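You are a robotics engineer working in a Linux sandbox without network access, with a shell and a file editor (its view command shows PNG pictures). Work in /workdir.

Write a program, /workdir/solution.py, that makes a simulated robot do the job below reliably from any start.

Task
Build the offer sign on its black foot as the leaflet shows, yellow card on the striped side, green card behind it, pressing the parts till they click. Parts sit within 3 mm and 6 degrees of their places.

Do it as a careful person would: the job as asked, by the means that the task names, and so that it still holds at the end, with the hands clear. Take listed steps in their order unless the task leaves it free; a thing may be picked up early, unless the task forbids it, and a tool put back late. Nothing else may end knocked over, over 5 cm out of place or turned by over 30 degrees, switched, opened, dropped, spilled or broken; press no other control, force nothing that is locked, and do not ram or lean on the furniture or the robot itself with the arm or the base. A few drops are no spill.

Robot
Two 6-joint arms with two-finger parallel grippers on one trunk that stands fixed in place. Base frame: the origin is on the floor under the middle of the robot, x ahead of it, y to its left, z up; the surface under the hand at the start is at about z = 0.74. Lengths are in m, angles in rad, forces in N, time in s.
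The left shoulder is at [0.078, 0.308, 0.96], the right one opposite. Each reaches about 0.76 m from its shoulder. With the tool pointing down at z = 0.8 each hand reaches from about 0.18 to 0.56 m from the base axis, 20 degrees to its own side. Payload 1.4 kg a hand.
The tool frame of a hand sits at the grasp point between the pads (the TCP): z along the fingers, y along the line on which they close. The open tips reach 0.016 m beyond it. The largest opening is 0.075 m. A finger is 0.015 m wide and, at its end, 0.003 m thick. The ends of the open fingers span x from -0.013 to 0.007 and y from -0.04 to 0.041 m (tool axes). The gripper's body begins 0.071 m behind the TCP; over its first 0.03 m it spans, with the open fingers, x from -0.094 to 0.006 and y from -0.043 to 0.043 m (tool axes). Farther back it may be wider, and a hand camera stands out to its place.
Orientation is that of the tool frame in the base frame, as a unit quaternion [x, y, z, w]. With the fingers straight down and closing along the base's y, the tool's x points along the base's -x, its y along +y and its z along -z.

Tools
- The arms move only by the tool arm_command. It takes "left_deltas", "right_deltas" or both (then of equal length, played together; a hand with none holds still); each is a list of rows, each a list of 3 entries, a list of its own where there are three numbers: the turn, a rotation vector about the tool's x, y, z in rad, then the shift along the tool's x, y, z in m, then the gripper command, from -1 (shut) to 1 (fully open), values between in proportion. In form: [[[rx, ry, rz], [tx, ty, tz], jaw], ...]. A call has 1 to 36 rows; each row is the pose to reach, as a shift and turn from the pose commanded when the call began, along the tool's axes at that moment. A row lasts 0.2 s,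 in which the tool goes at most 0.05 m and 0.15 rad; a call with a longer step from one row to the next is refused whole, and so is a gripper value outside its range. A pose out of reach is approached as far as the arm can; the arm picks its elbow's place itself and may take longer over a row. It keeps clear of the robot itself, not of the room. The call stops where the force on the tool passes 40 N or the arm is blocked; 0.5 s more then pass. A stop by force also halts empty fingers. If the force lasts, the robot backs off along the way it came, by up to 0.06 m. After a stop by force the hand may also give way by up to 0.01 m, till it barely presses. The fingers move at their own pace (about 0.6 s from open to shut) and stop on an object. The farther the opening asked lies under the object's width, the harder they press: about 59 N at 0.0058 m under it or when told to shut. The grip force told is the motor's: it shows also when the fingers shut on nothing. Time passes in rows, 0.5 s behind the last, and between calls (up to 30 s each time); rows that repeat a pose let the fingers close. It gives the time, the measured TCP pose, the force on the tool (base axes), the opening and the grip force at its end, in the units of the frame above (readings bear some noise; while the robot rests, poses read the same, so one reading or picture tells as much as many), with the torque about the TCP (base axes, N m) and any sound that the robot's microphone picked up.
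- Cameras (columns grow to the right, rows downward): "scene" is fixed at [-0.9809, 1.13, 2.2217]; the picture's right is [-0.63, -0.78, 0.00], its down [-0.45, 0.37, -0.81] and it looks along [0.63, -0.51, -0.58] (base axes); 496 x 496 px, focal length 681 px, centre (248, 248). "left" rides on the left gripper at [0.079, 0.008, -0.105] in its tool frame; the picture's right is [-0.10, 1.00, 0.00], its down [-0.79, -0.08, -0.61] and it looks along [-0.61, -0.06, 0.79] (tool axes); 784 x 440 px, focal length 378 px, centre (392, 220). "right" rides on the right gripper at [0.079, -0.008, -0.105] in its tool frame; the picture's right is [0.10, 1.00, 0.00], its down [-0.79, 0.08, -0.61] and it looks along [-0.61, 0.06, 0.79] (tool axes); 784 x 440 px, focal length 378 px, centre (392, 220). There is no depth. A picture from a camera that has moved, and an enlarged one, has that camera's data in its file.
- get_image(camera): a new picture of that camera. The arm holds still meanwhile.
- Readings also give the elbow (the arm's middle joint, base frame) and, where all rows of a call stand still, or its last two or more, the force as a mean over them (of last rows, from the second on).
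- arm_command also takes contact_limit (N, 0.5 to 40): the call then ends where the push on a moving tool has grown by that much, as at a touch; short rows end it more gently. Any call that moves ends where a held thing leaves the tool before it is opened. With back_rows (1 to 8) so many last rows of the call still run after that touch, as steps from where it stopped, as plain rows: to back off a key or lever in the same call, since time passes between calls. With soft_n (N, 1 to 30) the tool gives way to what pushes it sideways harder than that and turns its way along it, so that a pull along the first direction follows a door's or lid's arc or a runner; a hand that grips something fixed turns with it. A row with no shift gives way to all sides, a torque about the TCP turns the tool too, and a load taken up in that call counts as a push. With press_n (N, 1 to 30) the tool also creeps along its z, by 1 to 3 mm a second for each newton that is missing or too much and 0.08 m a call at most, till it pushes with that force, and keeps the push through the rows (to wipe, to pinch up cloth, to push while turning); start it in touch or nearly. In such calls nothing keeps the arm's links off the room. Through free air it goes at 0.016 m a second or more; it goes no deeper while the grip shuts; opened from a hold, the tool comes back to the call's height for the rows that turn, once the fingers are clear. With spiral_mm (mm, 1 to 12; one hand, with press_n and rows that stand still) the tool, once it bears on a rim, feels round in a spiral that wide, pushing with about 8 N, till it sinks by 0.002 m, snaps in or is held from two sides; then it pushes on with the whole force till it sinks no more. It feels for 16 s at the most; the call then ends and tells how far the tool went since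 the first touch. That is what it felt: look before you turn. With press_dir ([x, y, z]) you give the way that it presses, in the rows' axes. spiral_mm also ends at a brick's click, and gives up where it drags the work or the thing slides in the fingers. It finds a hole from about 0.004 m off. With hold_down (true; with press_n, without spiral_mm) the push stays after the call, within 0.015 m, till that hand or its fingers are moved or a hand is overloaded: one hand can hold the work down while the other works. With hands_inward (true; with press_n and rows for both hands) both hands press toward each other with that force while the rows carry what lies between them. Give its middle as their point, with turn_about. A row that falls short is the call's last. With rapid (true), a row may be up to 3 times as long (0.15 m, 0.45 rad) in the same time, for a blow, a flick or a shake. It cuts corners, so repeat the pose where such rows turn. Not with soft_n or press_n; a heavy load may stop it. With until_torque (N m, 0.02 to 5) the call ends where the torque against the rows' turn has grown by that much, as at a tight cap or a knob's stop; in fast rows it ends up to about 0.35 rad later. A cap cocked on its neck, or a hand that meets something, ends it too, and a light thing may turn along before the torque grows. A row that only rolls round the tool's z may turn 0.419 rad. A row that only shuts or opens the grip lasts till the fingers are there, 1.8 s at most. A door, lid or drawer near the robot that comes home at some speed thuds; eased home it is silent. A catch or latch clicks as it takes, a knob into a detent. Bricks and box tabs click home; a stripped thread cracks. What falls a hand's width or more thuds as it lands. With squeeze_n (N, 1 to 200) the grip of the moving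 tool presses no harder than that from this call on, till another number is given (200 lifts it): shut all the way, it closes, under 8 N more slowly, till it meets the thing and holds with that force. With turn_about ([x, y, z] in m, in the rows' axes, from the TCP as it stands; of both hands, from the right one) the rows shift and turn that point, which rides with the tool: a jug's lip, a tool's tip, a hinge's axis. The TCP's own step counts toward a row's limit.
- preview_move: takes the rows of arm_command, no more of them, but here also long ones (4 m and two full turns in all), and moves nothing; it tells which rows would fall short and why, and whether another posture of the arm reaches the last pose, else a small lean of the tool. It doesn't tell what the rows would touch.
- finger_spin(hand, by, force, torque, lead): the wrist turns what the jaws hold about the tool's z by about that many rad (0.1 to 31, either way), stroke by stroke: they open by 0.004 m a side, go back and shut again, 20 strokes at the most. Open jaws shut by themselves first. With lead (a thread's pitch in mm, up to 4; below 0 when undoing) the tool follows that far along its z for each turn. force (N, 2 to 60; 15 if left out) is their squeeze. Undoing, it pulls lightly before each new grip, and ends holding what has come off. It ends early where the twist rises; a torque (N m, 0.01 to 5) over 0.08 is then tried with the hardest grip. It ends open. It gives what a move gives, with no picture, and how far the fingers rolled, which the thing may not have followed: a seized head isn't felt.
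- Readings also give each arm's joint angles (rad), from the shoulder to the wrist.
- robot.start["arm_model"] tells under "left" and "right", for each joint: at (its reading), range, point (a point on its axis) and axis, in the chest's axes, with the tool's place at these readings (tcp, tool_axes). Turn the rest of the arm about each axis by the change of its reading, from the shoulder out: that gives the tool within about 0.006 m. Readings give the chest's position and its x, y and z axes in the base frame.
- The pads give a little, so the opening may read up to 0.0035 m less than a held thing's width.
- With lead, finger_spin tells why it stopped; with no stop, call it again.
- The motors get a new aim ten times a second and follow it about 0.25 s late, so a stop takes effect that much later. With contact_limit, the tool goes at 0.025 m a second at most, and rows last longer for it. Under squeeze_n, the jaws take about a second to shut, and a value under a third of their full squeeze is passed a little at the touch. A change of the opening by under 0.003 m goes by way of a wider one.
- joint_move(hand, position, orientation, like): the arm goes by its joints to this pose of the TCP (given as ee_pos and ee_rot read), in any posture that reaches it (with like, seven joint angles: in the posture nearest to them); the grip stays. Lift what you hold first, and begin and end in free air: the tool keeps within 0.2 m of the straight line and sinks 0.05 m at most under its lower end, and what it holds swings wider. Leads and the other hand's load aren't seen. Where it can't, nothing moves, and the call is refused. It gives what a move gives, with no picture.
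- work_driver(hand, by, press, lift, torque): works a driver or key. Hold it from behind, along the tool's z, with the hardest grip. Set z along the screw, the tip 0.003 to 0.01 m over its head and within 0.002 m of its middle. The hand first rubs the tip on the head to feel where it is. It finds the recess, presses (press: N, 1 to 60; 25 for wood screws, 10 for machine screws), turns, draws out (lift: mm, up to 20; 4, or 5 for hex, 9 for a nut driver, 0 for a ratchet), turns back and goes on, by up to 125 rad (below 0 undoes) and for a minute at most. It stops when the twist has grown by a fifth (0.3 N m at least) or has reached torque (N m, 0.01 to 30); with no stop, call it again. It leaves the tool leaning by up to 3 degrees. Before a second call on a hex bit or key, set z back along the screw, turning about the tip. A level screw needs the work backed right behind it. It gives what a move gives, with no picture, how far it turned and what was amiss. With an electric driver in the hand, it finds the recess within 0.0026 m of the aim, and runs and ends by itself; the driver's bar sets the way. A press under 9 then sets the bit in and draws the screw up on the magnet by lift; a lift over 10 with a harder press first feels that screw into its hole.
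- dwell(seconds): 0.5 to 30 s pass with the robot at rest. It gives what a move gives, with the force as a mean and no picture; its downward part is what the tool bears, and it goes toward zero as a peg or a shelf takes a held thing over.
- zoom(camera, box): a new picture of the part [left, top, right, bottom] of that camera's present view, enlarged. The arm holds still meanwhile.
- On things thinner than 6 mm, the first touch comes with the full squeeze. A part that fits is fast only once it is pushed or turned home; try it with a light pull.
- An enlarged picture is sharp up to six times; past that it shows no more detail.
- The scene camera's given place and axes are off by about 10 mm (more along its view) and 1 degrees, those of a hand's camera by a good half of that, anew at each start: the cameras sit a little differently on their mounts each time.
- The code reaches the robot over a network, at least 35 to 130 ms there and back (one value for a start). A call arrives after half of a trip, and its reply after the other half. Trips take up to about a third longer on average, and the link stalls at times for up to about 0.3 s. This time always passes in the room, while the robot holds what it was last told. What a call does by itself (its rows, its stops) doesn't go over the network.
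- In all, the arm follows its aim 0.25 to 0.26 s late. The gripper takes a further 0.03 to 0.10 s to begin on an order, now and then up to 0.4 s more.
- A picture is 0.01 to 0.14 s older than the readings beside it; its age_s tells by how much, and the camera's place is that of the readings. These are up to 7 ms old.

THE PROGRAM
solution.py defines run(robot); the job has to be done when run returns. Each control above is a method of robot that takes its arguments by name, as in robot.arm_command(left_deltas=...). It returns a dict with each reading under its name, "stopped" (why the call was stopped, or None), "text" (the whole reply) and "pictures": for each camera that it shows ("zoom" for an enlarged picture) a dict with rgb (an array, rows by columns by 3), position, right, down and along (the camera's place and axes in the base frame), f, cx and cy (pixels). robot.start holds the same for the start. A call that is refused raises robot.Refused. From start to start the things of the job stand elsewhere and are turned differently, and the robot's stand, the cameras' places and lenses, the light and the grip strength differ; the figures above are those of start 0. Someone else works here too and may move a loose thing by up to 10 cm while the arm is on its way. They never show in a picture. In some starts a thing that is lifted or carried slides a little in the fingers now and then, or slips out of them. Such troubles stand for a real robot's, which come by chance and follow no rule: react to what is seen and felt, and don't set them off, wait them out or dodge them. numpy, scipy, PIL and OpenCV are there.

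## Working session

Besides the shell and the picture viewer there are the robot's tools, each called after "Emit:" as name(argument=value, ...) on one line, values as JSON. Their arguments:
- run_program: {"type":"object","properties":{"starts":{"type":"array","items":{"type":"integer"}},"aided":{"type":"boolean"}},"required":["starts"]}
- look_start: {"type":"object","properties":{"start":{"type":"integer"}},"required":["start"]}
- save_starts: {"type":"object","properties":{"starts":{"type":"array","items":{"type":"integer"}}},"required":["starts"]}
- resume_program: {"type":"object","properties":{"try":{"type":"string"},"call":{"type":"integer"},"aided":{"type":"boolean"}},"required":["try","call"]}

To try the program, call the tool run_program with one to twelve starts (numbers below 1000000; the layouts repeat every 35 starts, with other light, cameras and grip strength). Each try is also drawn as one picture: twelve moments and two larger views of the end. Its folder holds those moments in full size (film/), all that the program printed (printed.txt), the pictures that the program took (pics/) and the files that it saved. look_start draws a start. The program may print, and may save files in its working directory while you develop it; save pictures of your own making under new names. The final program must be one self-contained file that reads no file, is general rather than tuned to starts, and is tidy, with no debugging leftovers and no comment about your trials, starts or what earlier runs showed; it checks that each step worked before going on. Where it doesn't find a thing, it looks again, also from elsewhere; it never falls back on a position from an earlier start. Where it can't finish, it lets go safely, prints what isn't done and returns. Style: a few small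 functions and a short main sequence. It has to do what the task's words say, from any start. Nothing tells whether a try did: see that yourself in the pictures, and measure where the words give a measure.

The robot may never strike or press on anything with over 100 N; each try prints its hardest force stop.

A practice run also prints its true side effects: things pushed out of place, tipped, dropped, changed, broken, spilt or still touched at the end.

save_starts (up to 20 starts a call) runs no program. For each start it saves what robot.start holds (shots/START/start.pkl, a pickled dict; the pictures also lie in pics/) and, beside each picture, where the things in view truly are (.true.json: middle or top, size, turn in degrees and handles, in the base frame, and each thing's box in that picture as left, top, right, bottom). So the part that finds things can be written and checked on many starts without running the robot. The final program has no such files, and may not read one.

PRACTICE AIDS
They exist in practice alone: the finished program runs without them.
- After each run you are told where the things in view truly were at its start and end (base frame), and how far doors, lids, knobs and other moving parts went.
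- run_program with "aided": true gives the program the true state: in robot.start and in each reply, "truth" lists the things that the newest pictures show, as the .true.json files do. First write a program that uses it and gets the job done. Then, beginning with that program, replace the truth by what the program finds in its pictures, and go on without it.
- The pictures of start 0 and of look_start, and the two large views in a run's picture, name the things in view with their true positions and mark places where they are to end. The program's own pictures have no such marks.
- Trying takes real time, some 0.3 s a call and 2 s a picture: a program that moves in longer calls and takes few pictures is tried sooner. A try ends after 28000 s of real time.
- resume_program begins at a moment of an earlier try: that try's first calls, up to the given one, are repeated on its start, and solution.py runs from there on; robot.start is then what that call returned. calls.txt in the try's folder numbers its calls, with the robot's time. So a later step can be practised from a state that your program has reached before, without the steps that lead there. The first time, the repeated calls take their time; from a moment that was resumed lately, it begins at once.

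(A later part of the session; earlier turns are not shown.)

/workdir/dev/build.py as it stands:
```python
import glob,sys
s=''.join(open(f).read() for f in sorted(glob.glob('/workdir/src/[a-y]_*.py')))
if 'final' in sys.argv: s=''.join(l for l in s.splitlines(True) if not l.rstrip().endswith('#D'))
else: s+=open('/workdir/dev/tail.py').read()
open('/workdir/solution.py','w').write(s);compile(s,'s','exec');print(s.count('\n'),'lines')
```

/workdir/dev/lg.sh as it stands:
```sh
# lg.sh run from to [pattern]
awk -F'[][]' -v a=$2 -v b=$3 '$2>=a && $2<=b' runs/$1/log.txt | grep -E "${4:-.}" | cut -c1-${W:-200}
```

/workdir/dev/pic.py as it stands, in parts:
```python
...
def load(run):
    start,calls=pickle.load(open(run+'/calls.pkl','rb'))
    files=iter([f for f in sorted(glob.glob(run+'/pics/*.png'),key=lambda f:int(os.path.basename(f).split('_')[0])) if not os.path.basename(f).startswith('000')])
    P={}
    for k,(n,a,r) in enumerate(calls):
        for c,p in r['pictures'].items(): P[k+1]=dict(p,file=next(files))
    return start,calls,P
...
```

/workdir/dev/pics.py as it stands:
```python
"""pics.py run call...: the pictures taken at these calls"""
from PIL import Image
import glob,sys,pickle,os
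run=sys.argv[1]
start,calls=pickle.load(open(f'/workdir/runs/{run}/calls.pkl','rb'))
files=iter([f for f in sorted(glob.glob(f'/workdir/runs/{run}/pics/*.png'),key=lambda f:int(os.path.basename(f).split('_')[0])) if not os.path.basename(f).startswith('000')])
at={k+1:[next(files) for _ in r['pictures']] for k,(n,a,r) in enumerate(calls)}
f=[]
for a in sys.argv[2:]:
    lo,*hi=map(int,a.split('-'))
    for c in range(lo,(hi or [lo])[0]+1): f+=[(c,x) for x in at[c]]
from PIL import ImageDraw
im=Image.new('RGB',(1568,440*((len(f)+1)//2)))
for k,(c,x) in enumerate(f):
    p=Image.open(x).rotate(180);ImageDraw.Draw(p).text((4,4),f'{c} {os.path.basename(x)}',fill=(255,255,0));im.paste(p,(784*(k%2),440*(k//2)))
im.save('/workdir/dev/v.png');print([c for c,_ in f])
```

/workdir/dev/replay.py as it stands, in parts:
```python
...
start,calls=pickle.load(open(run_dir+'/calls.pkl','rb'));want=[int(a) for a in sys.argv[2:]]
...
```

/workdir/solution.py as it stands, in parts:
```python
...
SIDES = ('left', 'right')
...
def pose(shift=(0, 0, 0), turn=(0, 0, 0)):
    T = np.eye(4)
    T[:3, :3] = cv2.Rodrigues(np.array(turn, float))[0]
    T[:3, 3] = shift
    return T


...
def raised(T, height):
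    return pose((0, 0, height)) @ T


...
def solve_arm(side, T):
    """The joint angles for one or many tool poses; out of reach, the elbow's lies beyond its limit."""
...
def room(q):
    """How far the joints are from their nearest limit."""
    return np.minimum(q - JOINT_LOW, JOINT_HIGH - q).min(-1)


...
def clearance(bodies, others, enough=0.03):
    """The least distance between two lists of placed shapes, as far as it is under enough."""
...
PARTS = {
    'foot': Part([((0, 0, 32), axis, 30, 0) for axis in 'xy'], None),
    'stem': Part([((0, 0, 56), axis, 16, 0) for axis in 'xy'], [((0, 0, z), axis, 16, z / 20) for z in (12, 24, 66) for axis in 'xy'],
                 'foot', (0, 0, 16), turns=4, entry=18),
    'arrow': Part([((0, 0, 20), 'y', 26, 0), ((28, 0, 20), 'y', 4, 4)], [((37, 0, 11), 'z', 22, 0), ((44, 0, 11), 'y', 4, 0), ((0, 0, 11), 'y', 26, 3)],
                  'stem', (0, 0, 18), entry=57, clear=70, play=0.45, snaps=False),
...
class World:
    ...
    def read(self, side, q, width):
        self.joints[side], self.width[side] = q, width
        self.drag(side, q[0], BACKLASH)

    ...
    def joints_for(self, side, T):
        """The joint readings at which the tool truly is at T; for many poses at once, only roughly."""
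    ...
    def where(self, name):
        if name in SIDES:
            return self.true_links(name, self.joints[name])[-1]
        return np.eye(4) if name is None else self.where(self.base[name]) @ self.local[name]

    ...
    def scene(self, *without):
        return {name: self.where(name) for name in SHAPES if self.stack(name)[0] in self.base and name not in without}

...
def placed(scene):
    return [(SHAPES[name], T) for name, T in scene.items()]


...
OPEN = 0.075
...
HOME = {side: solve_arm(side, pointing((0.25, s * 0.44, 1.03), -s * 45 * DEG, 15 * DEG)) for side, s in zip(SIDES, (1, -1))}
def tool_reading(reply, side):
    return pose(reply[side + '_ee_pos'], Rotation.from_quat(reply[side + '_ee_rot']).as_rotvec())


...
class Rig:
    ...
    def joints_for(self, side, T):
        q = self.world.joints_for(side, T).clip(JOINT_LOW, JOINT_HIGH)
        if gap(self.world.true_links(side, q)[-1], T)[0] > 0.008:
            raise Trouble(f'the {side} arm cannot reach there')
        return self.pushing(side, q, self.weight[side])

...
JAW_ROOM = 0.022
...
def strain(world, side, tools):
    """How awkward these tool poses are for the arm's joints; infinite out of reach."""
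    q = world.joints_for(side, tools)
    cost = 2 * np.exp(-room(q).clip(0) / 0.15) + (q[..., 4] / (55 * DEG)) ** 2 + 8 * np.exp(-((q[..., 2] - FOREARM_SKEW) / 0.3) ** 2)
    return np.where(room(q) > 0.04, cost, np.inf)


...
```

```bash
cd /workdir && python3 - <<'E'
import pickle,numpy as np
np.set_printoptions(precision=3,suppress=True,linewidth=200)
s,C=pickle.load(open('runs/045_start106/calls.pkl','rb'))
for k in range(265,297):
    n,a,r=C[k]
    if n=='arm_command':
        side=list(a)[0][:-7]
        print(k+1,side,len(a[side+'_deltas']),np.array(r[side+'_joint angles']),np.array(r[side+'_ee_pos']),r['left_gripper_width'])
print(s['arm_model']['right'])
E
```

```text
268 left 20 [ 0.719  0.616  0.     0.951  0.942  0.976 -0.665] [ 0.407 -0.098  1.032] 0.0006
269 right 30 [ 0.243 -0.923  0.     1.646  1.052  1.478 -0.274] [ 0.208 -0.26   1.252] 0.0006
270 left 4 [ 0.719  0.642  0.     0.831  1.035  0.976 -0.665] [ 0.407 -0.097  1.051] 0.0006
273 left 24 [-0.637 -0.129  0.     1.73   1.501  1.312 -1.419] [0.25  0.44  1.028] 0.0006
274 right 36 [ 1.073 -1.012  0.     1.602  1.531  1.499 -0.829] [ 0.113 -0.245  1.185] 0.0006
277 right 36 [ 1.079 -1.019  0.     1.613  1.531  1.496 -0.843] [ 0.113 -0.246  1.183] 0.0006
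280 right 36 [ 1.114 -1.023  0.     1.618  1.532  1.508 -0.841] [ 0.112 -0.245  1.181] 0.0006
283 right 36 [ 1.121 -1.031  0.     1.627  1.532  1.506 -0.855] [ 0.111 -0.246  1.179] 0.0006
286 right 36 [ 1.134 -1.033  0.     1.634  1.532  1.506 -0.86 ] [ 0.111 -0.244  1.178] 0.0006
289 right 36 [ 1.148 -1.042  0.     1.644  1.531  1.506 -0.873] [ 0.11  -0.244  1.176] 0.0006
290 left 36 [ 0.878  0.33   0.     2.286 -0.29   1.433 -0.096] [ 0.317 -0.039  0.832] 0.0006
291 left 4 [ 0.88   0.354  0.     2.29  -0.34   1.44  -0.091] [ 0.32  -0.043  0.829] 0.0006
292 left 6 [ 0.878  0.403  0.     2.286 -0.461  1.435 -0.093] [ 0.331 -0.056  0.828] 0.0009
293 left 2 [ 0.876  0.403  0.     2.288 -0.475  1.435 -0.093] [ 0.334 -0.057  0.83 ] 0.0009
294 left 4 [ 0.878  0.405  0.     2.286 -0.471  1.436 -0.093] [ 0.333 -0.057  0.828] 0.0169
295 left 7 [ 0.878  0.283  0.     2.243 -0.298  1.438 -0.096] [ 0.332 -0.055  0.867] 0.0169
296 left 24 [-0.635 -0.131  0.     1.733  1.503  1.321 -1.415] [0.248 0.44  1.028] 0.0169
297 right 36 [ 1.161 -1.045  0.     1.651  1.531  1.51  -0.89 ] [ 0.11  -0.244  1.175] 0.0169
{'at': [0.2707, 0.22096, 0.0, 1.66731, 1.25227, 1.56608, 0.27157], 'range': [[-2.58309, 3.01942], [-1.53589, 2.05949], [0.0, 0.0], [0.03491, 3.05433], [-1.53589, 1.53589], [0.03491, 3.10669], [-2.05949, 2.05949]], 'point': [[0.06, -0.3, -0.0409], [0.0793, -0.2946, 0.0], [0.0793, -0.2946, 0.0], [0.135, -0.2792, 0.2576], [0.3774, -0.2119, 0.2381], [0.4155, -0.2014, 0.1641], [0.3774, -0.2117, 0.1288]], 'axis': [[0.0, 0.0, 1.0], [-0.2674, 0.9636, 0.0], [0.0, 0.0, 0.0], [-0.2674, 0.9636, 0.0], [-0.2674, 0.9636, 0.0], [-0.9636, -0.2674, -0.0011], [-0.0002, 0.0048, -1.0]], 'slides': [False, False, False, False, False, False, False], 'tcp': [0.3334, -0.2111, -0.0022], 'tool_axes': [[-1.0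, 0.0009, 0.0002], [0.0009, 1.0, 0.0048], [-0.0002, 0.0048, -1.0]]}
```

```bash
cd /workdir && W=420 sh dev/lg.sh 045_start106 262 277 | grep -v "hue\|settle" | head -40; python3 - <<'E'
import pickle,numpy as np,sys
sys.path.insert(0,'.')
import solution as S
np.set_printoptions(precision=3,suppress=True,linewidth=200)
s,C=pickle.load(open('runs/045_start106/calls.pkl','rb'))
print(S.HOME['right'])
for k in range(250,270):
    n,a,r=C[k]
    if n=='arm_command':
        side=list(a)[0][:-7]
        print(k+1,side,len(a[side+'_deltas']),np.array(r['right_joint angles']),S.solve_arm('right',S.tool_reading(r,'right')))
n,a,r=C[268]
T0=S.tool_reading(C[267][2],'right')
for row in a['right_deltas']:
    T=T0@S.pose(row[1],row[0]); print(S.solve_arm('right',T),T[:3,3])
E
```

```text
[263]     fit l f378 block q0.72 sh0.27 n135 su1 e1.62
[263]     fit l f378 yellow card q0.64 sh0.66 n142 su3 e1.62
[264] gripped yellow card 0.0006
[267]     fit l f629 yellow card q0.64 sh0.71 n258 su2 e1.58
[267]     fit r f2026 yellow card q0.77 sh0.33 n96 su4 e1.71
[267]   path left 7 166 0.0
[268]   path right 76 159 0.0
[269] TEXT None ["right hand out of reach, approached as far as the arm can: row 15 (row 15: the arm can't take that pose from this posture; short by 0.026 m and 0.105 rad)"]
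[269] TROUBLE yellow card the right arm was stopped: out of reach
[272]     fit l f634 yellow card q0.62 sh0.71 n259 su0 e0.83
[272]   path left 0 157 0.0
[273]   path right 0 156 0.0
[274] TEXT None ['right hand out of reach, approached as far as the arm can: row 12 (row 12: joint 4 at its end (1 is at the shoulder); short by 0.008 m and 0.087 rad)']
[274] TROUBLE yellow card the right arm was stopped: out of reach
[276]     fit l f635 yellow card q0.74 sh0.71 n260 su0 e1.73
[276]     fit r f2226 yellow card q0.25 sh0.91 n309 su1 e1.67
[276]     fit r f2226 yellow card q0.75 sh0.61 n207 su34 e1.67
[276]     fit l f635 yellow card q0.57 sh0.75 n261 su15 e1.73
[276]   shifted yellow card
[276]   path right 0 156 0.0
[277] TEXT None ['right hand out of reach, approached as far as the arm can: row 1 (row 1: joint 4 at its end (1 is at the shoulder); short by 0.008 m and 0.087 rad)']
[277] TROUBLE yellow card the right arm was stopped: out of reach
[-0.637 -0.127  1.722  1.507  0.259  1.418]
253 right 26 [-0.623 -0.126  0.     1.71   1.513  1.318 -1.4  ] [-0.622 -0.125  1.71   1.514  0.253  1.399]
254 left 4 [-0.623 -0.126  0.     1.71   1.513  1.318 -1.4  ] [-0.622 -0.125  1.71   1.514  0.253  1.399]
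255 left 13 [-0.623 -0.126  0.     1.71   1.513  1.318 -1.4  ] [-0.622 -0.126  1.71   1.514  0.253  1.399]
257 left 7 [-0.623 -0.126  0.     1.71   1.513  1.318 -1.4  ] [-0.622 -0.126  1.71   1.514  0.253  1.399]
258 left 1 [-0.623 -0.126  0.     1.71   1.513  1.318 -1.4  ] [-0.622 -0.126  1.71   1.514  0.253  1.399]
260 left 4 [-0.623 -0.126  0.     1.71   1.513  1.318 -1.4  ] [-0.622 -0.126  1.71   1.514  0.253  1.399]
261 left 1 [-0.623 -0.126  0.     1.71   1.513  1.318 -1.4  ] [-0.622 -0.126  1.71   1.514  0.253  1.399]
262 left 1 [-0.623 -0.126  0.     1.71   1.513  1.318 -1.4  ] [-0.622 -0.126  1.71   1.514  0.253  1.398]
264 left 4 [-0.623 -0.126  0.     1.71   1.513  1.318 -1.4  ] [-0.622 -0.126  1.71   1.514  0.253  1.398]
265 left 6 [-0.623 -0.126  0.     1.71   1.513  1.318 -1.4  ] [-0.622 -0.126  1.71   1.514  0.253  1.398]
268 left 20 [-0.623 -0.126  0.     1.712  1.513  1.318 -1.4  ] [-0.622 -0.126  1.711  1.514  0.253  1.398]
269 right 30 [ 0.243 -0.923  0.     1.646  1.052  1.478 -0.274] [-2.861 -0.565  1.69   3.383 -0.057 -2.874]
270 left 4 [ 0.243 -0.923  0.     1.646  1.052  1.478 -0.274] [-2.861 -0.565  1.69   3.383 -0.057 -2.874]
[-0.607 -0.125  1.7    1.492  0.246  1.38 ] [ 0.258 -0.439  1.035]
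[-0.547 -0.185  1.693  1.458  0.24   1.294] [ 0.267 -0.428  1.051]
[-0.487 -0.245  1.687  1.425  0.233  1.209] [ 0.274 -0.415  1.067]
[-0.426 -0.306  1.681  1.391  0.226  1.124] [ 0.279 -0.401  1.083]
[-0.366 -0.366  1.675  1.357  0.219  1.039] [ 0.283 -0.386  1.1  ]
[-0.305 -0.427  1.67   1.323  0.211  0.954] [ 0.284 -0.371  1.117]
[-0.243 -0.487  1.664  1.289  0.203  0.869] [ 0.283 -0.355  1.135]
[-0.18  -0.548  1.659  1.255  0.193  0.783] [ 0.28  -0.339  1.152]
[-0.116 -0.609  1.654  1.221  0.183  0.698] [ 0.274 -0.323  1.17 ]
[-0.05  -0.67   1.649  1.187  0.169  0.612] [ 0.266 -0.307  1.188]
[ 0.023 -0.731  1.645  1.152  0.151  0.525] [ 0.256 -0.292  1.205]
[ 0.108 -0.792  1.64   1.117  0.119  0.436] [ 0.242 -0.279  1.223]
[ 0.249 -0.853  1.636  1.082  0.034  0.335] [ 0.227 -0.267  1.24 ]
[ 1.967 -0.518  1.331  2.634 -1.365 -1.621] [ 0.209 -0.257  1.257]
[ 0.331 -0.855  1.667  1.026  0.002  0.17 ] [ 0.23  -0.249  1.24 ]
[ 0.349 -0.796  1.703  1.002 -0.017  0.084] [ 0.25  -0.238  1.222]
[ 0.408 -0.737  1.739  0.976 -0.077 -0.012] [ 0.266 -0.224  1.202]
[ 0.478 -0.679  1.776  0.951 -0.147 -0.109] [ 0.28  -0.208  1.182]
[ 0.553 -0.62   1.812  0.925 -0.222 -0.207] [ 0.29  -0.191  1.161]
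[ 0.629 -0.562  1.849  0.9   -0.298 -0.306] [ 0.297 -0.172  1.139]
[ 0.707 -0.503  1.885  0.874 -0.376 -0.404] [ 0.301 -0.153  1.116]
[ 0.785 -0.445  1.922  0.848 -0.454 -0.503] [ 0.302 -0.135  1.094]
[ 0.864 -0.388  1.959  0.822 -0.533 -0.602] [ 0.3   -0.117  1.071]
[ 0.943 -0.33   1.996  0.796 -0.612 -0.701] [ 0.295 -0.1    1.049]
[ 1.022 -0.273  2.033  0.77  -0.692 -0.799] [ 0.288 -0.084  1.027]
[ 1.102 -0.216  2.071  0.744 -0.772 -0.898] [ 0.279 -0.07   1.007]
[ 1.102 -0.216  2.071  0.744 -0.772 -0.898] [ 0.279 -0.07   1.007]
[ 1.102 -0.216  2.071  0.744 -0.772 -0.898] [ 0.279 -0.07   1.007]
[ 1.102 -0.216  2.071  0.744 -0.772 -0.898] [ 0.279 -0.07   1.007]
[ 1.102 -0.216  2.071  0.744 -0.772 -0.898] [ 0.279 -0.07   1.007]
```

```bash
cd /workdir && W=300 sh dev/lg.sh 045_start128 14 17 "foot|STEP|pinch"; W=300 sh dev/lg.sh 045_start128 48 60 | grep -v "hue\|settle\|fit" | head -40; echo; W=300 sh dev/lg.sh 045_start138 14 18 "foot s|foot t|STEP|pinch";  W=300 sh dev/lg.sh 045_start138 244 246 | grep -v "hue\|settle\|fit"; cat dev/state.py; cat dev/replay.py
```

```text
[16]   foot stays 54.3
[16]   foot to [ 0.49  -0.015] 180 42.9 69.3
[16]   foot to [ 0.49  -0.015] 0 43.8 62.4
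[16]   foot to [ 0.535 -0.045] -150 44.9 59.9
[16]   foot to [ 0.49  -0.045] 135 45.1 95.2
[16]   foot to [ 0.49  -0.045] -45 45.2 77.4
[16]   foot to [ 0.4  -0.24] -165 46.5 57.1
[16] STEP stem 1.3 right [0.    0.    0.056] 25
[52]   off stem [-0.21  0.16  0.07  0.27 -0.09 -0.04] [0.24 0.24 0.24 0.25 0.26 0.48]
[52] SET stem 1
[52] NOTE drag (np.float64(15.677168456934462), 'right') [[0.607, 0.032, 0.774], [0.564, 0.007, 0.774], [0.521, -0.018, 0.774]]
[52]   path left 0 165 0.0
[54]   path right 6 168 0.0
[58] TEXT stopped in row 2 (right hand): the arm was blocked; the commanded pose is now the measured one ['stops so far: 1', 'stopped in row 2 (right hand): the arm was blocked; the commanded pose is now the measured one']
[58] TROUBLE arrow the right arm was stopped: stopped in row 2 (right hand): the arm was blocked; the commanded pose is now the measured one
[59] TEXT None ['stops so far: 1']
[59]   path right 0 166 0.0
[60] TEXT None ['stops so far: 1']

[17]   foot stays 62.8
[17]   foot to [0.325 0.03 ] -60 44.1 60.7
[17]   foot to [0.325 0.045] 165 44.3 60.4
[17]   foot to [0.325 0.03 ] 120 44.6 61.4
[17]   foot to [0.31 0.  ] 165 44.8 60.8
[17]   foot to [0.37 0.06] 165 44.9 61.0
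[17]   foot to [0.295 0.   ] -60 45.0 61.4
[17] STEP foot 3.7 left [0.    0.    0.032] 10
[245]   off yellow card [-0.15  0.62  0.66  1.19  0.12 -0.01] [0.32 0.28 0.2  0.22 0.21 0.24]
[245] SET yellow card 2
[245] NOTE drag (inf, None) None
[245] TROUBLE rail no way to get at the rail
[245]   path left 0 159 0.0
[246]   path right 0 156 0.0
"""state.py run call exp: builds solution.py that resumes with the rig's state at that call and runs dev/<exp>.py's go(rig)"""
import sys,os,base64,pickle,zlib,subprocess
run,call,exp=sys.argv[1:4]
sys.argv=['x',run,call];exec(open('/workdir/dev/replay.py').read().split("open('/tmp/replay.txt'")[0].replace("if s.k>=len(calls) or (want and s.k>=max(want)):raise End","if s.k>=max(want):raise End"))
r=G['RIG'];import numpy as np
w=r.world
# the last, unsent command may already have stirred the filter; the aim is the one sent
st=dict(world=vars(w),aim=r.aim,jaw=r.jaw,weight=r.weight,catches=r.catches,leaflet=r.room[2][1],tried=[vars(g) for g in r.tried])
subprocess.run(['python3','/workdir/dev/build.py'])
open('/workdir/solution.py','a').write(f'''
import base64,zlib
ST=pickle.loads(zlib.decompress(base64.b64decode({base64.b64encode(zlib.compress(pickle.dumps(st)))!r})))
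def real_run(robot):
    rig=Rig.__new__(Rig);rig.robot=robot;rig.world=World();vars(rig.world).update(ST['world'])
    rig.aim,rig.jaw,rig.weight,rig.catches=ST['aim'],ST['jaw'],ST['weight'],ST['catches']
    rig.room=[(TABLE_TOP,np.eye(4)),(TRUNK,np.eye(4)),(LEAFLET,ST['leaflet'])];rig.views=[];rig.tried=[]
    for t in ST['tried']:
        g=Grasp.__new__(Grasp);vars(g).update(t);rig.tried.append(g)
    rig.lens={{s:Picture(s,robot.get_image(camera=s)['pictures'][s]) for s in SIDES}}
    go(rig)
'''+open(f'/workdir/dev/{exp}.py').read())
"""replay.py run [call ...]: replays a run's replies through its own solution.py (or NEW=1: the current one) and draws the fits at these calls"""
import sys,os,pickle,glob,numpy as np,cv2
from PIL import Image
run_dir=sys.argv[1];G={'KEEP':1,'__name__':'x'}
exec(compile(open('/workdir/solution.py' if os.environ.get('NEW') else run_dir+'/solution.py').read(),'solution.py','exec'),G)
start,calls=pickle.load(open(run_dir+'/calls.pkl','rb'));want=[int(a) for a in sys.argv[2:]]
files=iter([f for f in sorted(glob.glob(run_dir+'/pics/*.png'),key=lambda f:int(os.path.basename(f).split('_')[0])) if not os.path.basename(f).startswith('000')])
class End(BaseException):pass
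class R:
    Refused=KeyError
    def __init__(s):s.start=start;s.k=0
    def __getattr__(s,name):
        def call(**k):
            if s.k>=len(calls) or (want and s.k>=max(want)):raise End
            n,a,r=calls[s.k];s.k+=1
            if (n=='arm_command')!=(name=='arm_command'):print('diverged at',s.k,n,name);raise End
            r=dict(r);r['pictures']={c:dict(p,rgb=np.array(Image.open(next(files)).convert('RGB'))) for c,p in r['pictures'].items()}
            if n!=name: r['pictures']={'zoom' if name=='zoom' else k['camera']:list(r['pictures'].values())[0]}
            return r
        return call
class Keep(G['Rig']):
    def __init__(s,r):G['RIG']=s;super().__init__(r)
G['Rig']=Keep
try:G['run'](R())
except End:pass
open('/tmp/replay.txt','w').write('\n'.join(G['LINES'])+'\n')
I=[]
for c in want:
    S=[s for s in G['SHOWN'] if s[0]==c]
    if not S:continue
    im=(255*(S[0][1].rgb/255)**.7).astype(np.uint8).copy()
    for _,_,n,px,q in S:
        for p in px:cv2.circle(im,tuple(np.round(p*16).astype(int)),10,(0,255,255) if q>.52 else (255,0,255),-1,cv2.LINE_AA,4)
    im=np.ascontiguousarray(im[::-1,::-1]);cv2.putText(im,f'{c} '+' '.join(f'{s[2][:5]} {s[4]:.2f}' for s in S),(4,14),0,.45,(255,255,0));I.append(im)
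if I:
    I+=[I[0]*0]*(len(I)%2);Image.fromarray(np.vstack([np.hstack(I[k:k+2]) for k in range(0,len(I),2)])).save('/workdir/dev/v.png')
```

View /workdir/runs/045_start128/film.png

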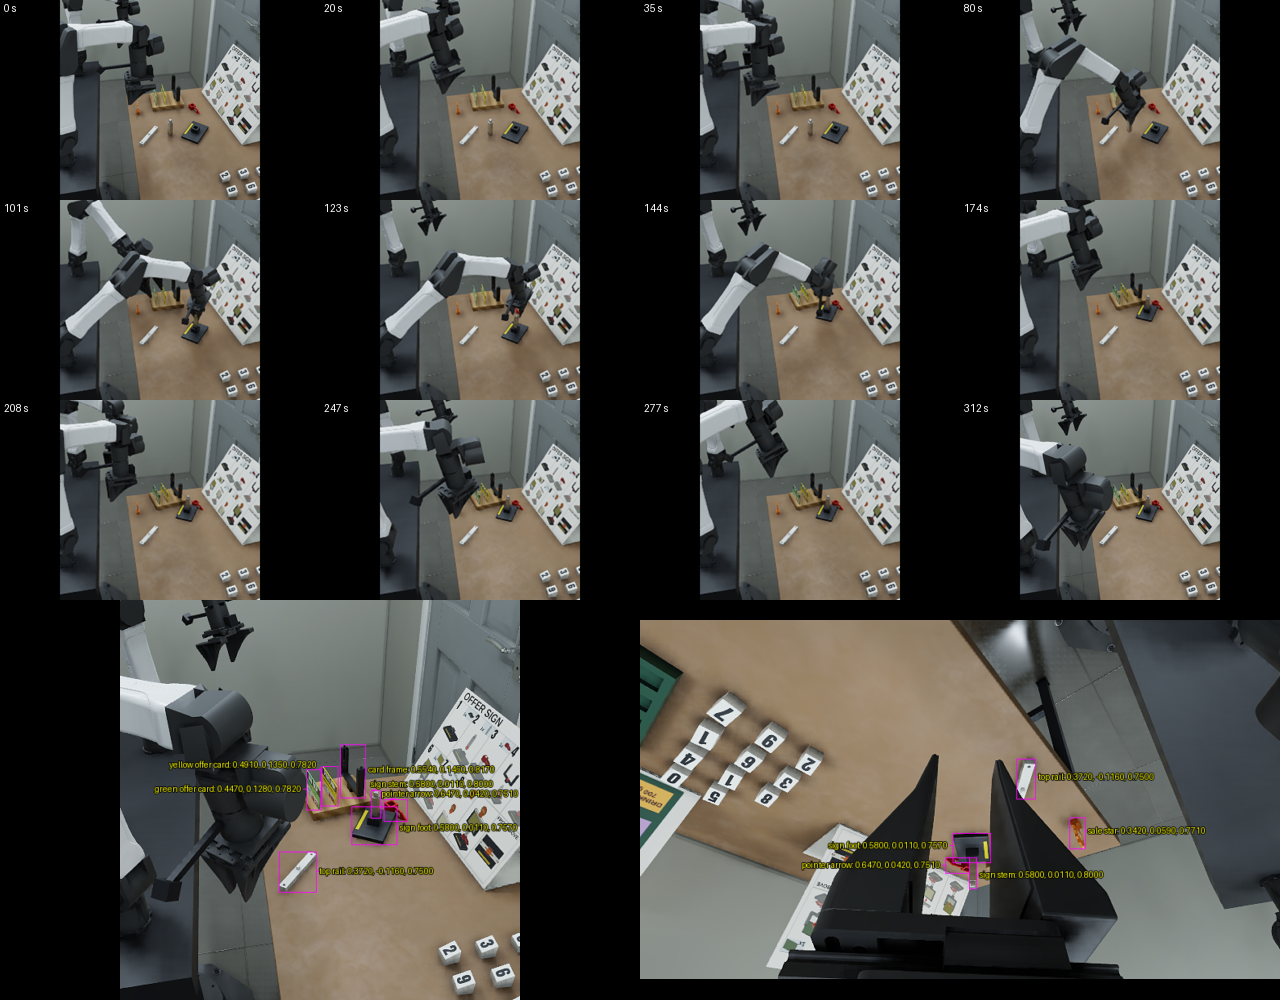

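```bash
cd /workdir && python3 - <<'E'
import pickle
s,C=pickle.load(open('runs/045_start128/calls.pkl','rb'))
print([(k+1,C[k][2].get('right_gripper_width')) for k in range(50,58)])
E
cat > dev/at.py <<'E'
"""at.py run call: pickles the rig's state at that call to /tmp/rig_<run>_<call>.pkl; load(run, call) gives (module dict, rig) on the current build"""
import sys,os,pickle,subprocess,numpy as np
def load(run,call):
    G={'KEEP':1,'__name__':'x'};exec(compile(open('/workdir/solution.py').read(),'solution.py','exec'),G)
    f=f'/tmp/rig_{run}_{call}.pkl'
    if not os.path.exists(f):subprocess.run(['python3','/workdir/dev/at.py',run,str(call)])
    st=pickle.load(open(f,'rb'));rig=G['Rig'].__new__(G['Rig']);rig.world=G['World']();vars(rig.world).update(st.pop('world'))
    rig.room=[(G['TABLE_TOP'],np.eye(4)),(G['TRUNK'],np.eye(4)),(G['LEAFLET'],st.pop('leaflet'))]
    views=st.pop('views');rig.views=[]
    for p,m,q in views:
        P=G['Picture'].__new__(G['Picture']);vars(P).update(p);rig.views.append((P,m,q))
    rig.tried=[G['Grasp'](*t) for t in st.pop('tried')];h=st.pop('holding');rig.holding=h and G['Grasp'](*h);vars(rig).update(st)
    return G,rig
if __name__=='__main__':
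    run,call=sys.argv[1:3];sys.argv=['x','/workdir/runs/'+run,call]
    exec(open('/workdir/dev/replay.py').read().split("open('/tmp/replay.txt'")[0])
    r=G['RIG']
    pickle.dump(dict(world=vars(r.world),aim=r.aim,jaw=r.jaw,weight=r.weight,axial=r.axial,catches=r.catches,leaflet=r.room[2][1],last_seen=r.last_seen,tried=[tuple(g) for g in r.tried],holding=r.holding and tuple(r.holding),
      views=[(vars(p),m,q) for p,m,q in r.views]),open(f'/tmp/rig_{run}_{call}.pkl','wb'))
E
(python3 dev/at.py 045_start128 52 & python3 dev/at.py 045_start138 245; wait) 2>&1 | tail; ls -la /tmp/rig_*
cat > /tmp/t1.py <<'E'
import sys;sys.path.insert(0,'/workdir/dev')
from at import *
for run,call,name in (('045_start128',52,'arrow'),('045_start138',245,'rail')):
    G,rig=load(run,call);globals().update({k:v for k,v in G.items() if k not in('run','call','name')});w=rig.world;T=w.where(name);print(name,T[:3,3],T[:3,0])
    for kind in ('grips','pinches'):
        g=getattr(PARTS[name],kind)
        for side in SIDES:
            tools=T@g.poses;st=strain(w,side,tools);ok=np.flatnonzero(st<np.inf)
            out=[]
            for k in ok:
                arm=w.arm(side,w.joints_for(side,tools[k]),min(OPEN,g.widths[k]+JAW_ROOM))
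                c=[clearance(arm[:2],placed(w.scene())),clearance(arm[2:],placed(w.scene())),clearance(arm,rig.room[:1]),clearance(arm,rig.room[1:2]),clearance(arm,rig.room[2:])]
                out.append((min(c),k,round(st[k],1),(np.array(c)*1e3).round(1),tools[k][:3,2].round(2),strain(w,side,raised(tools[k],0.03)).round(1)))
            print(kind,side,len(ok))
            for o in sorted(out,key=lambda o:-o[0])[:3]:print('   ',*o[1:])
E
python3 /tmp/t1.py
```

```text
[(51, None), (52, None), (53, 0.031), (54, 0.01), (55, 0.0098), (56, 0.0098), (57, 0.0098), (58, 0.0098)]
-rw-r--r-- 1 agent agent 21407293 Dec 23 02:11 /tmp/rig_045_start128_52.pkl
-rw-r--r-- 1 agent agent 22609529 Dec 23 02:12 /tmp/rig_045_start138_245.pkl
arrow [0.613 0.04  0.74 ] [ 0.322 -0.947 -0.   ]
grips left 14
    15 0.9 [30.  30.   4.2 30.  30. ] [ 0.23 -0.67 -0.71] 1.1
    14 4.8 [30.  30.   3.7 30.  30. ] [ 0.21 -0.61 -0.77] 6.9
    16 0.6 [30.  30.  -3.8 30.  30. ] [ 0.25 -0.72 -0.64] 0.6
grips right 0
pinches left 34
    148 2.9 [30.  30.   0.8 30.  30. ] [ 0.21 -0.61 -0.77] 4.0
    149 0.5 [30.  30.  -7.6 30.  30. ] [ 0.25 -0.72 -0.64] 0.6
    77 3.0 [30.  30.  -7.7 30.  30. ] [ 0.25 -0.72 -0.64] 3.2
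pinches right 23
    69 2.3 [  0.  -25.4 -36.2  30.   30. ] [ 0.98 -0.19 -0.  ] 1.2
    70 0.8 [ -7.9 -23.6 -36.2  30.   30. ] [ 1.   -0.02 -0.  ] 0.7
    71 0.6 [ -8.  -23.1 -36.2  30.   30. ] [0.99 0.15 0.  ] 0.6Traceback (most recent call last):
  File "/tmp/t1.py", line 4, in <module>
    G,rig=load(run,call);globals().update({k:v for k,v in G.items() if k not in('run','call','name')});w=rig.world;T=w.where(name);print(name,T[:3,3],T[:3,0])
                                                                                                                     ~~~~~~~^^^^^^
  File "solution.py", line 636, in where
    return np.eye(4) if name is None else self.where(self.base[name]) @ self.local[name]
                                                     ~~~~~~~~~^^^^^^
KeyError: 'rail'
```

```bash
cd /workdir && sed -i "s/(('045_start128',52,'arrow'),('045_start138',245,'rail'))/(('045_start138',244,'rail'),)/" /tmp/t1.py && python3 /tmp/t1.py; grep -n "TRUNK\|trunk" src/*.py | cut -c1-170; grep -h "robot itself\|keeps clear\|itself" runs/*/log.txt | cut -c1-250 | sort | uniq -c | sort -rn | head -5
```

```text
rail [0.201 0.09  0.741] [ 0.25   0.968 -0.   ]
grips left 75
    88 0.7 [ 4.5  4.5  4.5  9.2 30. ] [-0.13 -0.48 -0.87] 0.7
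    89 0.7 [ 5.8  8.2  4.1  8.1 30. ] [-0.11 -0.41 -0.91] 0.6
    90 0.6 [11.1 15.1  3.9  7.  30. ] [-0.09 -0.33 -0.94] 0.5
grips right 52
    93 1.2 [10.9 30.   3.9  3.3 30. ] [-0.02 -0.08 -1.  ] 2.2
    94 0.1 [10.9 30.   4.2  1.3 30. ] [-0.  0. -1.] 0.2
    3 1.3 [10.9 23.8  3.  -4.9 30. ] [-0.07 -0.25 -0.97] 2.1
pinches left 63
    107 0.5 [11.1 28.7 -1.6  4.9 30. ] [-0.05 -0.17 -0.98] 0.5
    105 0.7 [ 2.9  3.2 -1.9 10.2 30. ] [-0.13 -0.48 -0.87] 0.7
    106 0.6 [ 8.1 10.6 -1.9  7.6 30. ] [-0.09 -0.33 -0.94] 0.5
pinches right 17
    72 0.1 [10.9 30.  -1.1 -4.  30. ] [-0.  0. -1.] 0.2
    73 0.0 [ 10.9  26.   -2.  -10.   30. ] [ 0.04  0.17 -0.98] 0.0
    34 0.4 [ 11.   19.8  -1.8 -13.5  30. ] [-0.09 -0.33 -0.94] 0.8
src/c_parts.py:47:TRUNK = Shape([block(792, 858, 164, 450), block(858, 1500, 45, 45, -35)] + [block(858, 1000, 52, 52, 60, y) for y in (-300, 300)], step=4)
src/f_rig.py:22:        self.room = [(TABLE_TOP, np.eye(4)), (TRUNK, np.eye(4))]
src/h_plan.py:76:    trunk = min([clearance(arm[:3], rig.room[1:2]) for arm in guarded], default=0.03) - 0.005
src/h_plan.py:77:    return 4 * np.exp(-fingers / 0.003) + 4 * np.exp(-rest / 0.006) + 4 * np.exp(-trunk / 0.005) if trunk > 0 else np.inf
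```

View /workdir/runs/045_start138/film.png

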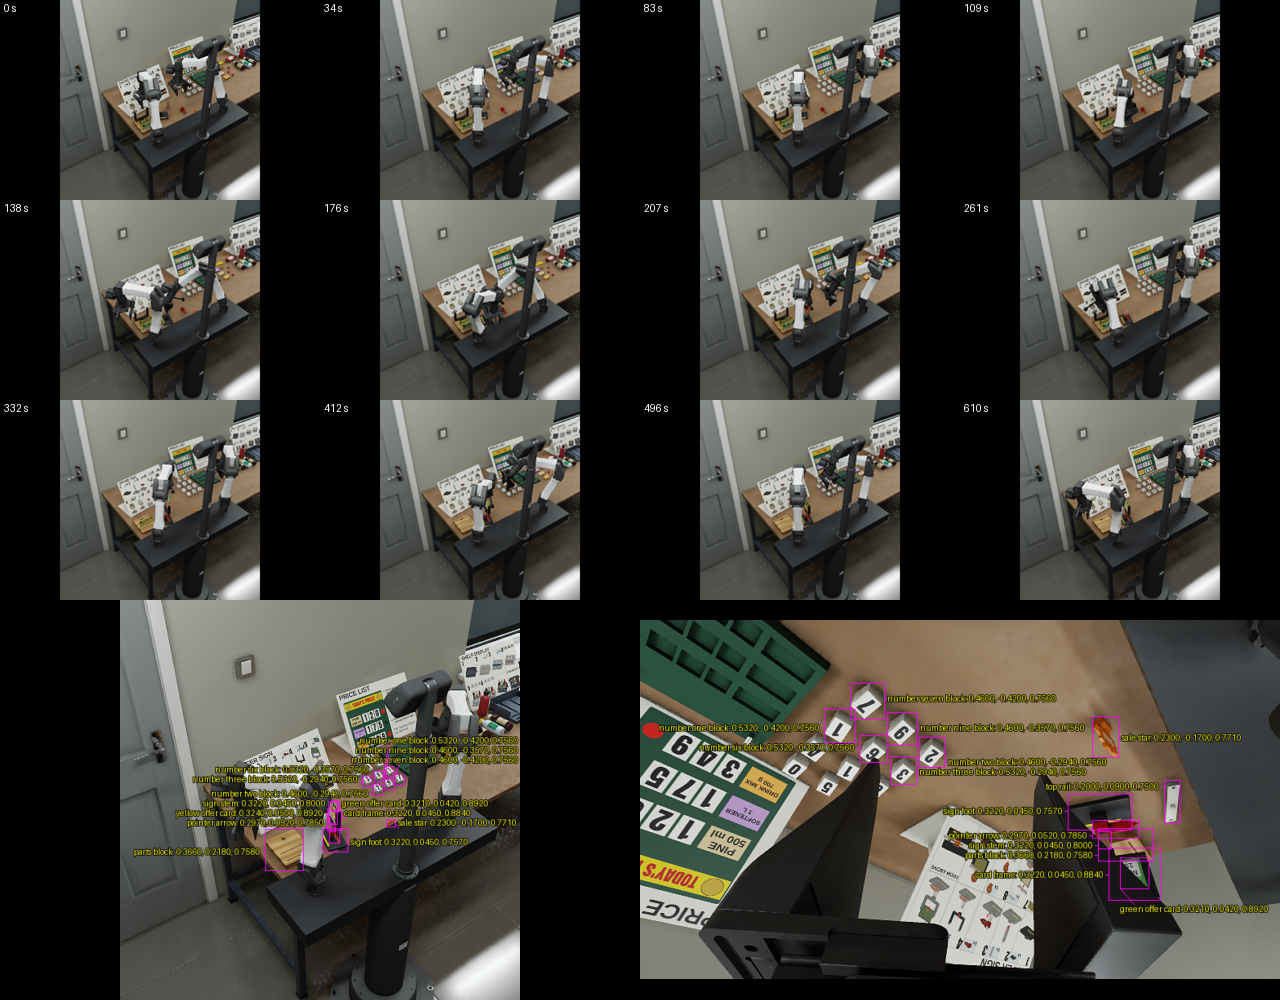

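```bash
cd /workdir && W=150 sh dev/lg.sh 045_start110 27 56 | grep -v "hue\|patch\|close" | head -60; python3 - <<'E'
import pickle,numpy as np
np.set_printoptions(precision=3,suppress=True,linewidth=200)
s,C=pickle.load(open('runs/045_start110/calls.pkl','rb'))
for k in range(38,56):
    n,a,r=C[k]
    if n=='arm_command':
        side=list(a)[0][:-7]
        print(k+1,side,len(a[side+'_deltas']),np.array(r[side+'_joint angles']),np.array(r[side+'_ee_pos']),r[side+'_contact_force'],r['left_gripper_width'])
E
python3 dev/pics.py 045_start110 42-54 2>&1 | tail -2
```

```text
[27]     fit l f894 block q0.77 sh0.55 n157 su2 e1.39
[27]     fit r f977 block q0.72 sh0.77 n257 su1 e1.40
[27]     fit l f894 green card q0.79 sh0.77 n188 su2 e1.39
[27]     fit r f977 green card q0.74 sh0.77 n189 su2 e1.40
[27]     fit l f894 yellow card q0.79 sh0.75 n169 su1 e1.39
[27]     fit r f977 yellow card q0.76 sh0.75 n172 su1 e1.40
[27]     fit l f894 frame q0.69 sh0.97 n533 su2 e1.39
[27]     fit r f977 frame q0.62 sh0.97 n447 su3 e1.40
[27]   foot stays 85.8
[27]   foot to [0.4 0. ] 105 46.1 61.0
[27]   foot to [0.4 0. ] -75 46.3 60.8
[27]   foot to [ 0.4   -0.045] 105 47.8 62.8
[27]   foot to [ 0.4   -0.045] -75 47.8 62.5
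[27]   foot to [ 0.415 -0.03 ] -45 50.2 75.5
[27]   foot to [ 0.415 -0.03 ] 135 50.9 76.7
[27] STEP foot 6.9 left [0.    0.    0.032] 40
[27]   path right 0 157 0.0
[29]   path left 0 168 0.0
[31]     fit l f759 foot q0.78 sh0.35 n387 su2 e1.03
[32]     settle [ 1.2  -0.83  3.79] 0.21
[33]     fit l f692 foot q0.73 sh0.30 n290 su2 e1.10
[34]     settle [ 1.05 -0.08  2.86] 0.31
[35]     settle [ 2.09 -0.53  2.31] 0.32
[36]     settle [-0.49  0.13 -2.14] 0.19
[37]     fit l f631 foot q0.78 sh0.32 n253 su0 e1.14
[37]     settle [-0.55  0.69 -2.49] 0.21
[38]     settle [-1.08  0.08 -2.15] 0.46
[39]     settle [-1.08  0.23 -1.93] 0.17
[40]     settle [-0.95 -0.03 -1.42] 0.19
[41] gripped foot 0.0298
[44]     fit l f646 foot q0.77 sh0.31 n257 su0 e1.12
[44]     fit r f2260 foot q0.72 sh0.89 n476 su3 e1.72
[44]   path left 168 169 2.0
[45] TEXT stopped in row 36 (left hand): the arm was blocked; the commanded pose is now the measured one ['stops so far: 1', 'stopped in row 36 (left 
[45] TROUBLE foot the left arm was stopped: stopped in row 36 (left hand): the arm was blocked; the commanded pose is now the measured one
[47]     fit l f641 foot q0.78 sh0.73 n601 su0 e1.39
[47]   path right 0 157 0.0
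[48] TEXT None ['stops so far: 1']
[49]     fit r f378 arrow q0.66 sh1.00 n57 su1 e1.62
[49]     fit r f378 rail q0.70 sh1.00 n74 su1 e1.62
[49]   path left 0 160 0.0
[50] TEXT None ['stops so far: 1']
[51]     fit l f378 foot q0.76 sh0.72 n349 su0 e1.83
[51]     fit l f378 rail q0.75 sh1.00 n75 su2 e1.83
[51]   path left 168 169 1.3
[52] TEXT None ['stops so far: 1']
[53]     fit l f641 foot q0.77 sh0.63 n522 su0 e1.82
[54] TEXT None ['stops so far: 1']
[54]     settle [65.62 -4.61 22.12] 11.72
[54] TROUBLE foot the left arm is up against something
[55] TEXT stopped in row 23 (left hand): the arm was blocked; the commanded pose is now the measured one ['stops so far: 2', 'stopped in row 23 (left 
[55] TROUBLE foot the left arm was stopped: stopped in row 23 (left hand): the arm was blocked; the commanded pose is now the measured one
[56] TEXT None ['stops so far: 2']
39 left 1 [0.578 1.072 0.    1.138 0.319 1.969 0.511] [0.577 0.016 0.774] [2.3, -1.5, -0.9] 0.0519
40 left 1 [0.574 1.072 0.    1.134 0.325 1.969 0.511] [0.578 0.017 0.774] [3.7, -2.5, -0.6] 0.0519
41 left 4 [0.578 1.073 0.    1.126 0.335 1.969 0.513] [0.577 0.016 0.776] [-3.4, 1.8, -0.8] 0.0298
42 left 13 [0.576 1.054 0.    1.114 0.394 1.967 0.515] [0.573 0.019 0.784] [2.0, -1.6, -12.1] 0.0298
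45 left 36 [ 0.038  0.545  0.     1.386  0.398  1.41  -0.138] [0.61  0.258 0.96 ] [-0.1, -0.6, -11.8] 0.0298
48 right 13 [ 0.613 -0.038  0.     1.62   1.372  1.653  0.433] [ 0.271 -0.146  1.037] [-0.9, -1.3, 0.0] 0.0298
50 left 14 [ 0.679 -0.182  0.     1.827  1.134  1.794  0.435] [0.281 0.146 1.022] [2.0, -0.1, -9.0] 0.0298
52 left 24 [ 0.576  0.651  0.     1.82  -0.031  1.194 -0.714] [ 0.468 -0.005  0.811] [0.6, 0.2, -10.0] 0.0298
54 left 15 [ 0.576  0.689  0.     1.805 -0.059  1.192 -0.724] [ 0.472 -0.009  0.801] [0.2, -0.1, -9.4] 0.0298
55 left 23 [ 0.55   0.681  0.     1.714  0.164  1.23  -0.836] [0.477 0.015 0.808] [-1.4, 0.8, -11.2] 0.0298
56 left 21 [ 0.55   0.524  0.     1.682  0.188  1.218 -0.838] [0.495 0.002 0.895] [0.0, -1.3, -9.9] 0.0298
[43, 44, 46, 47, 49, 51, 53]
```

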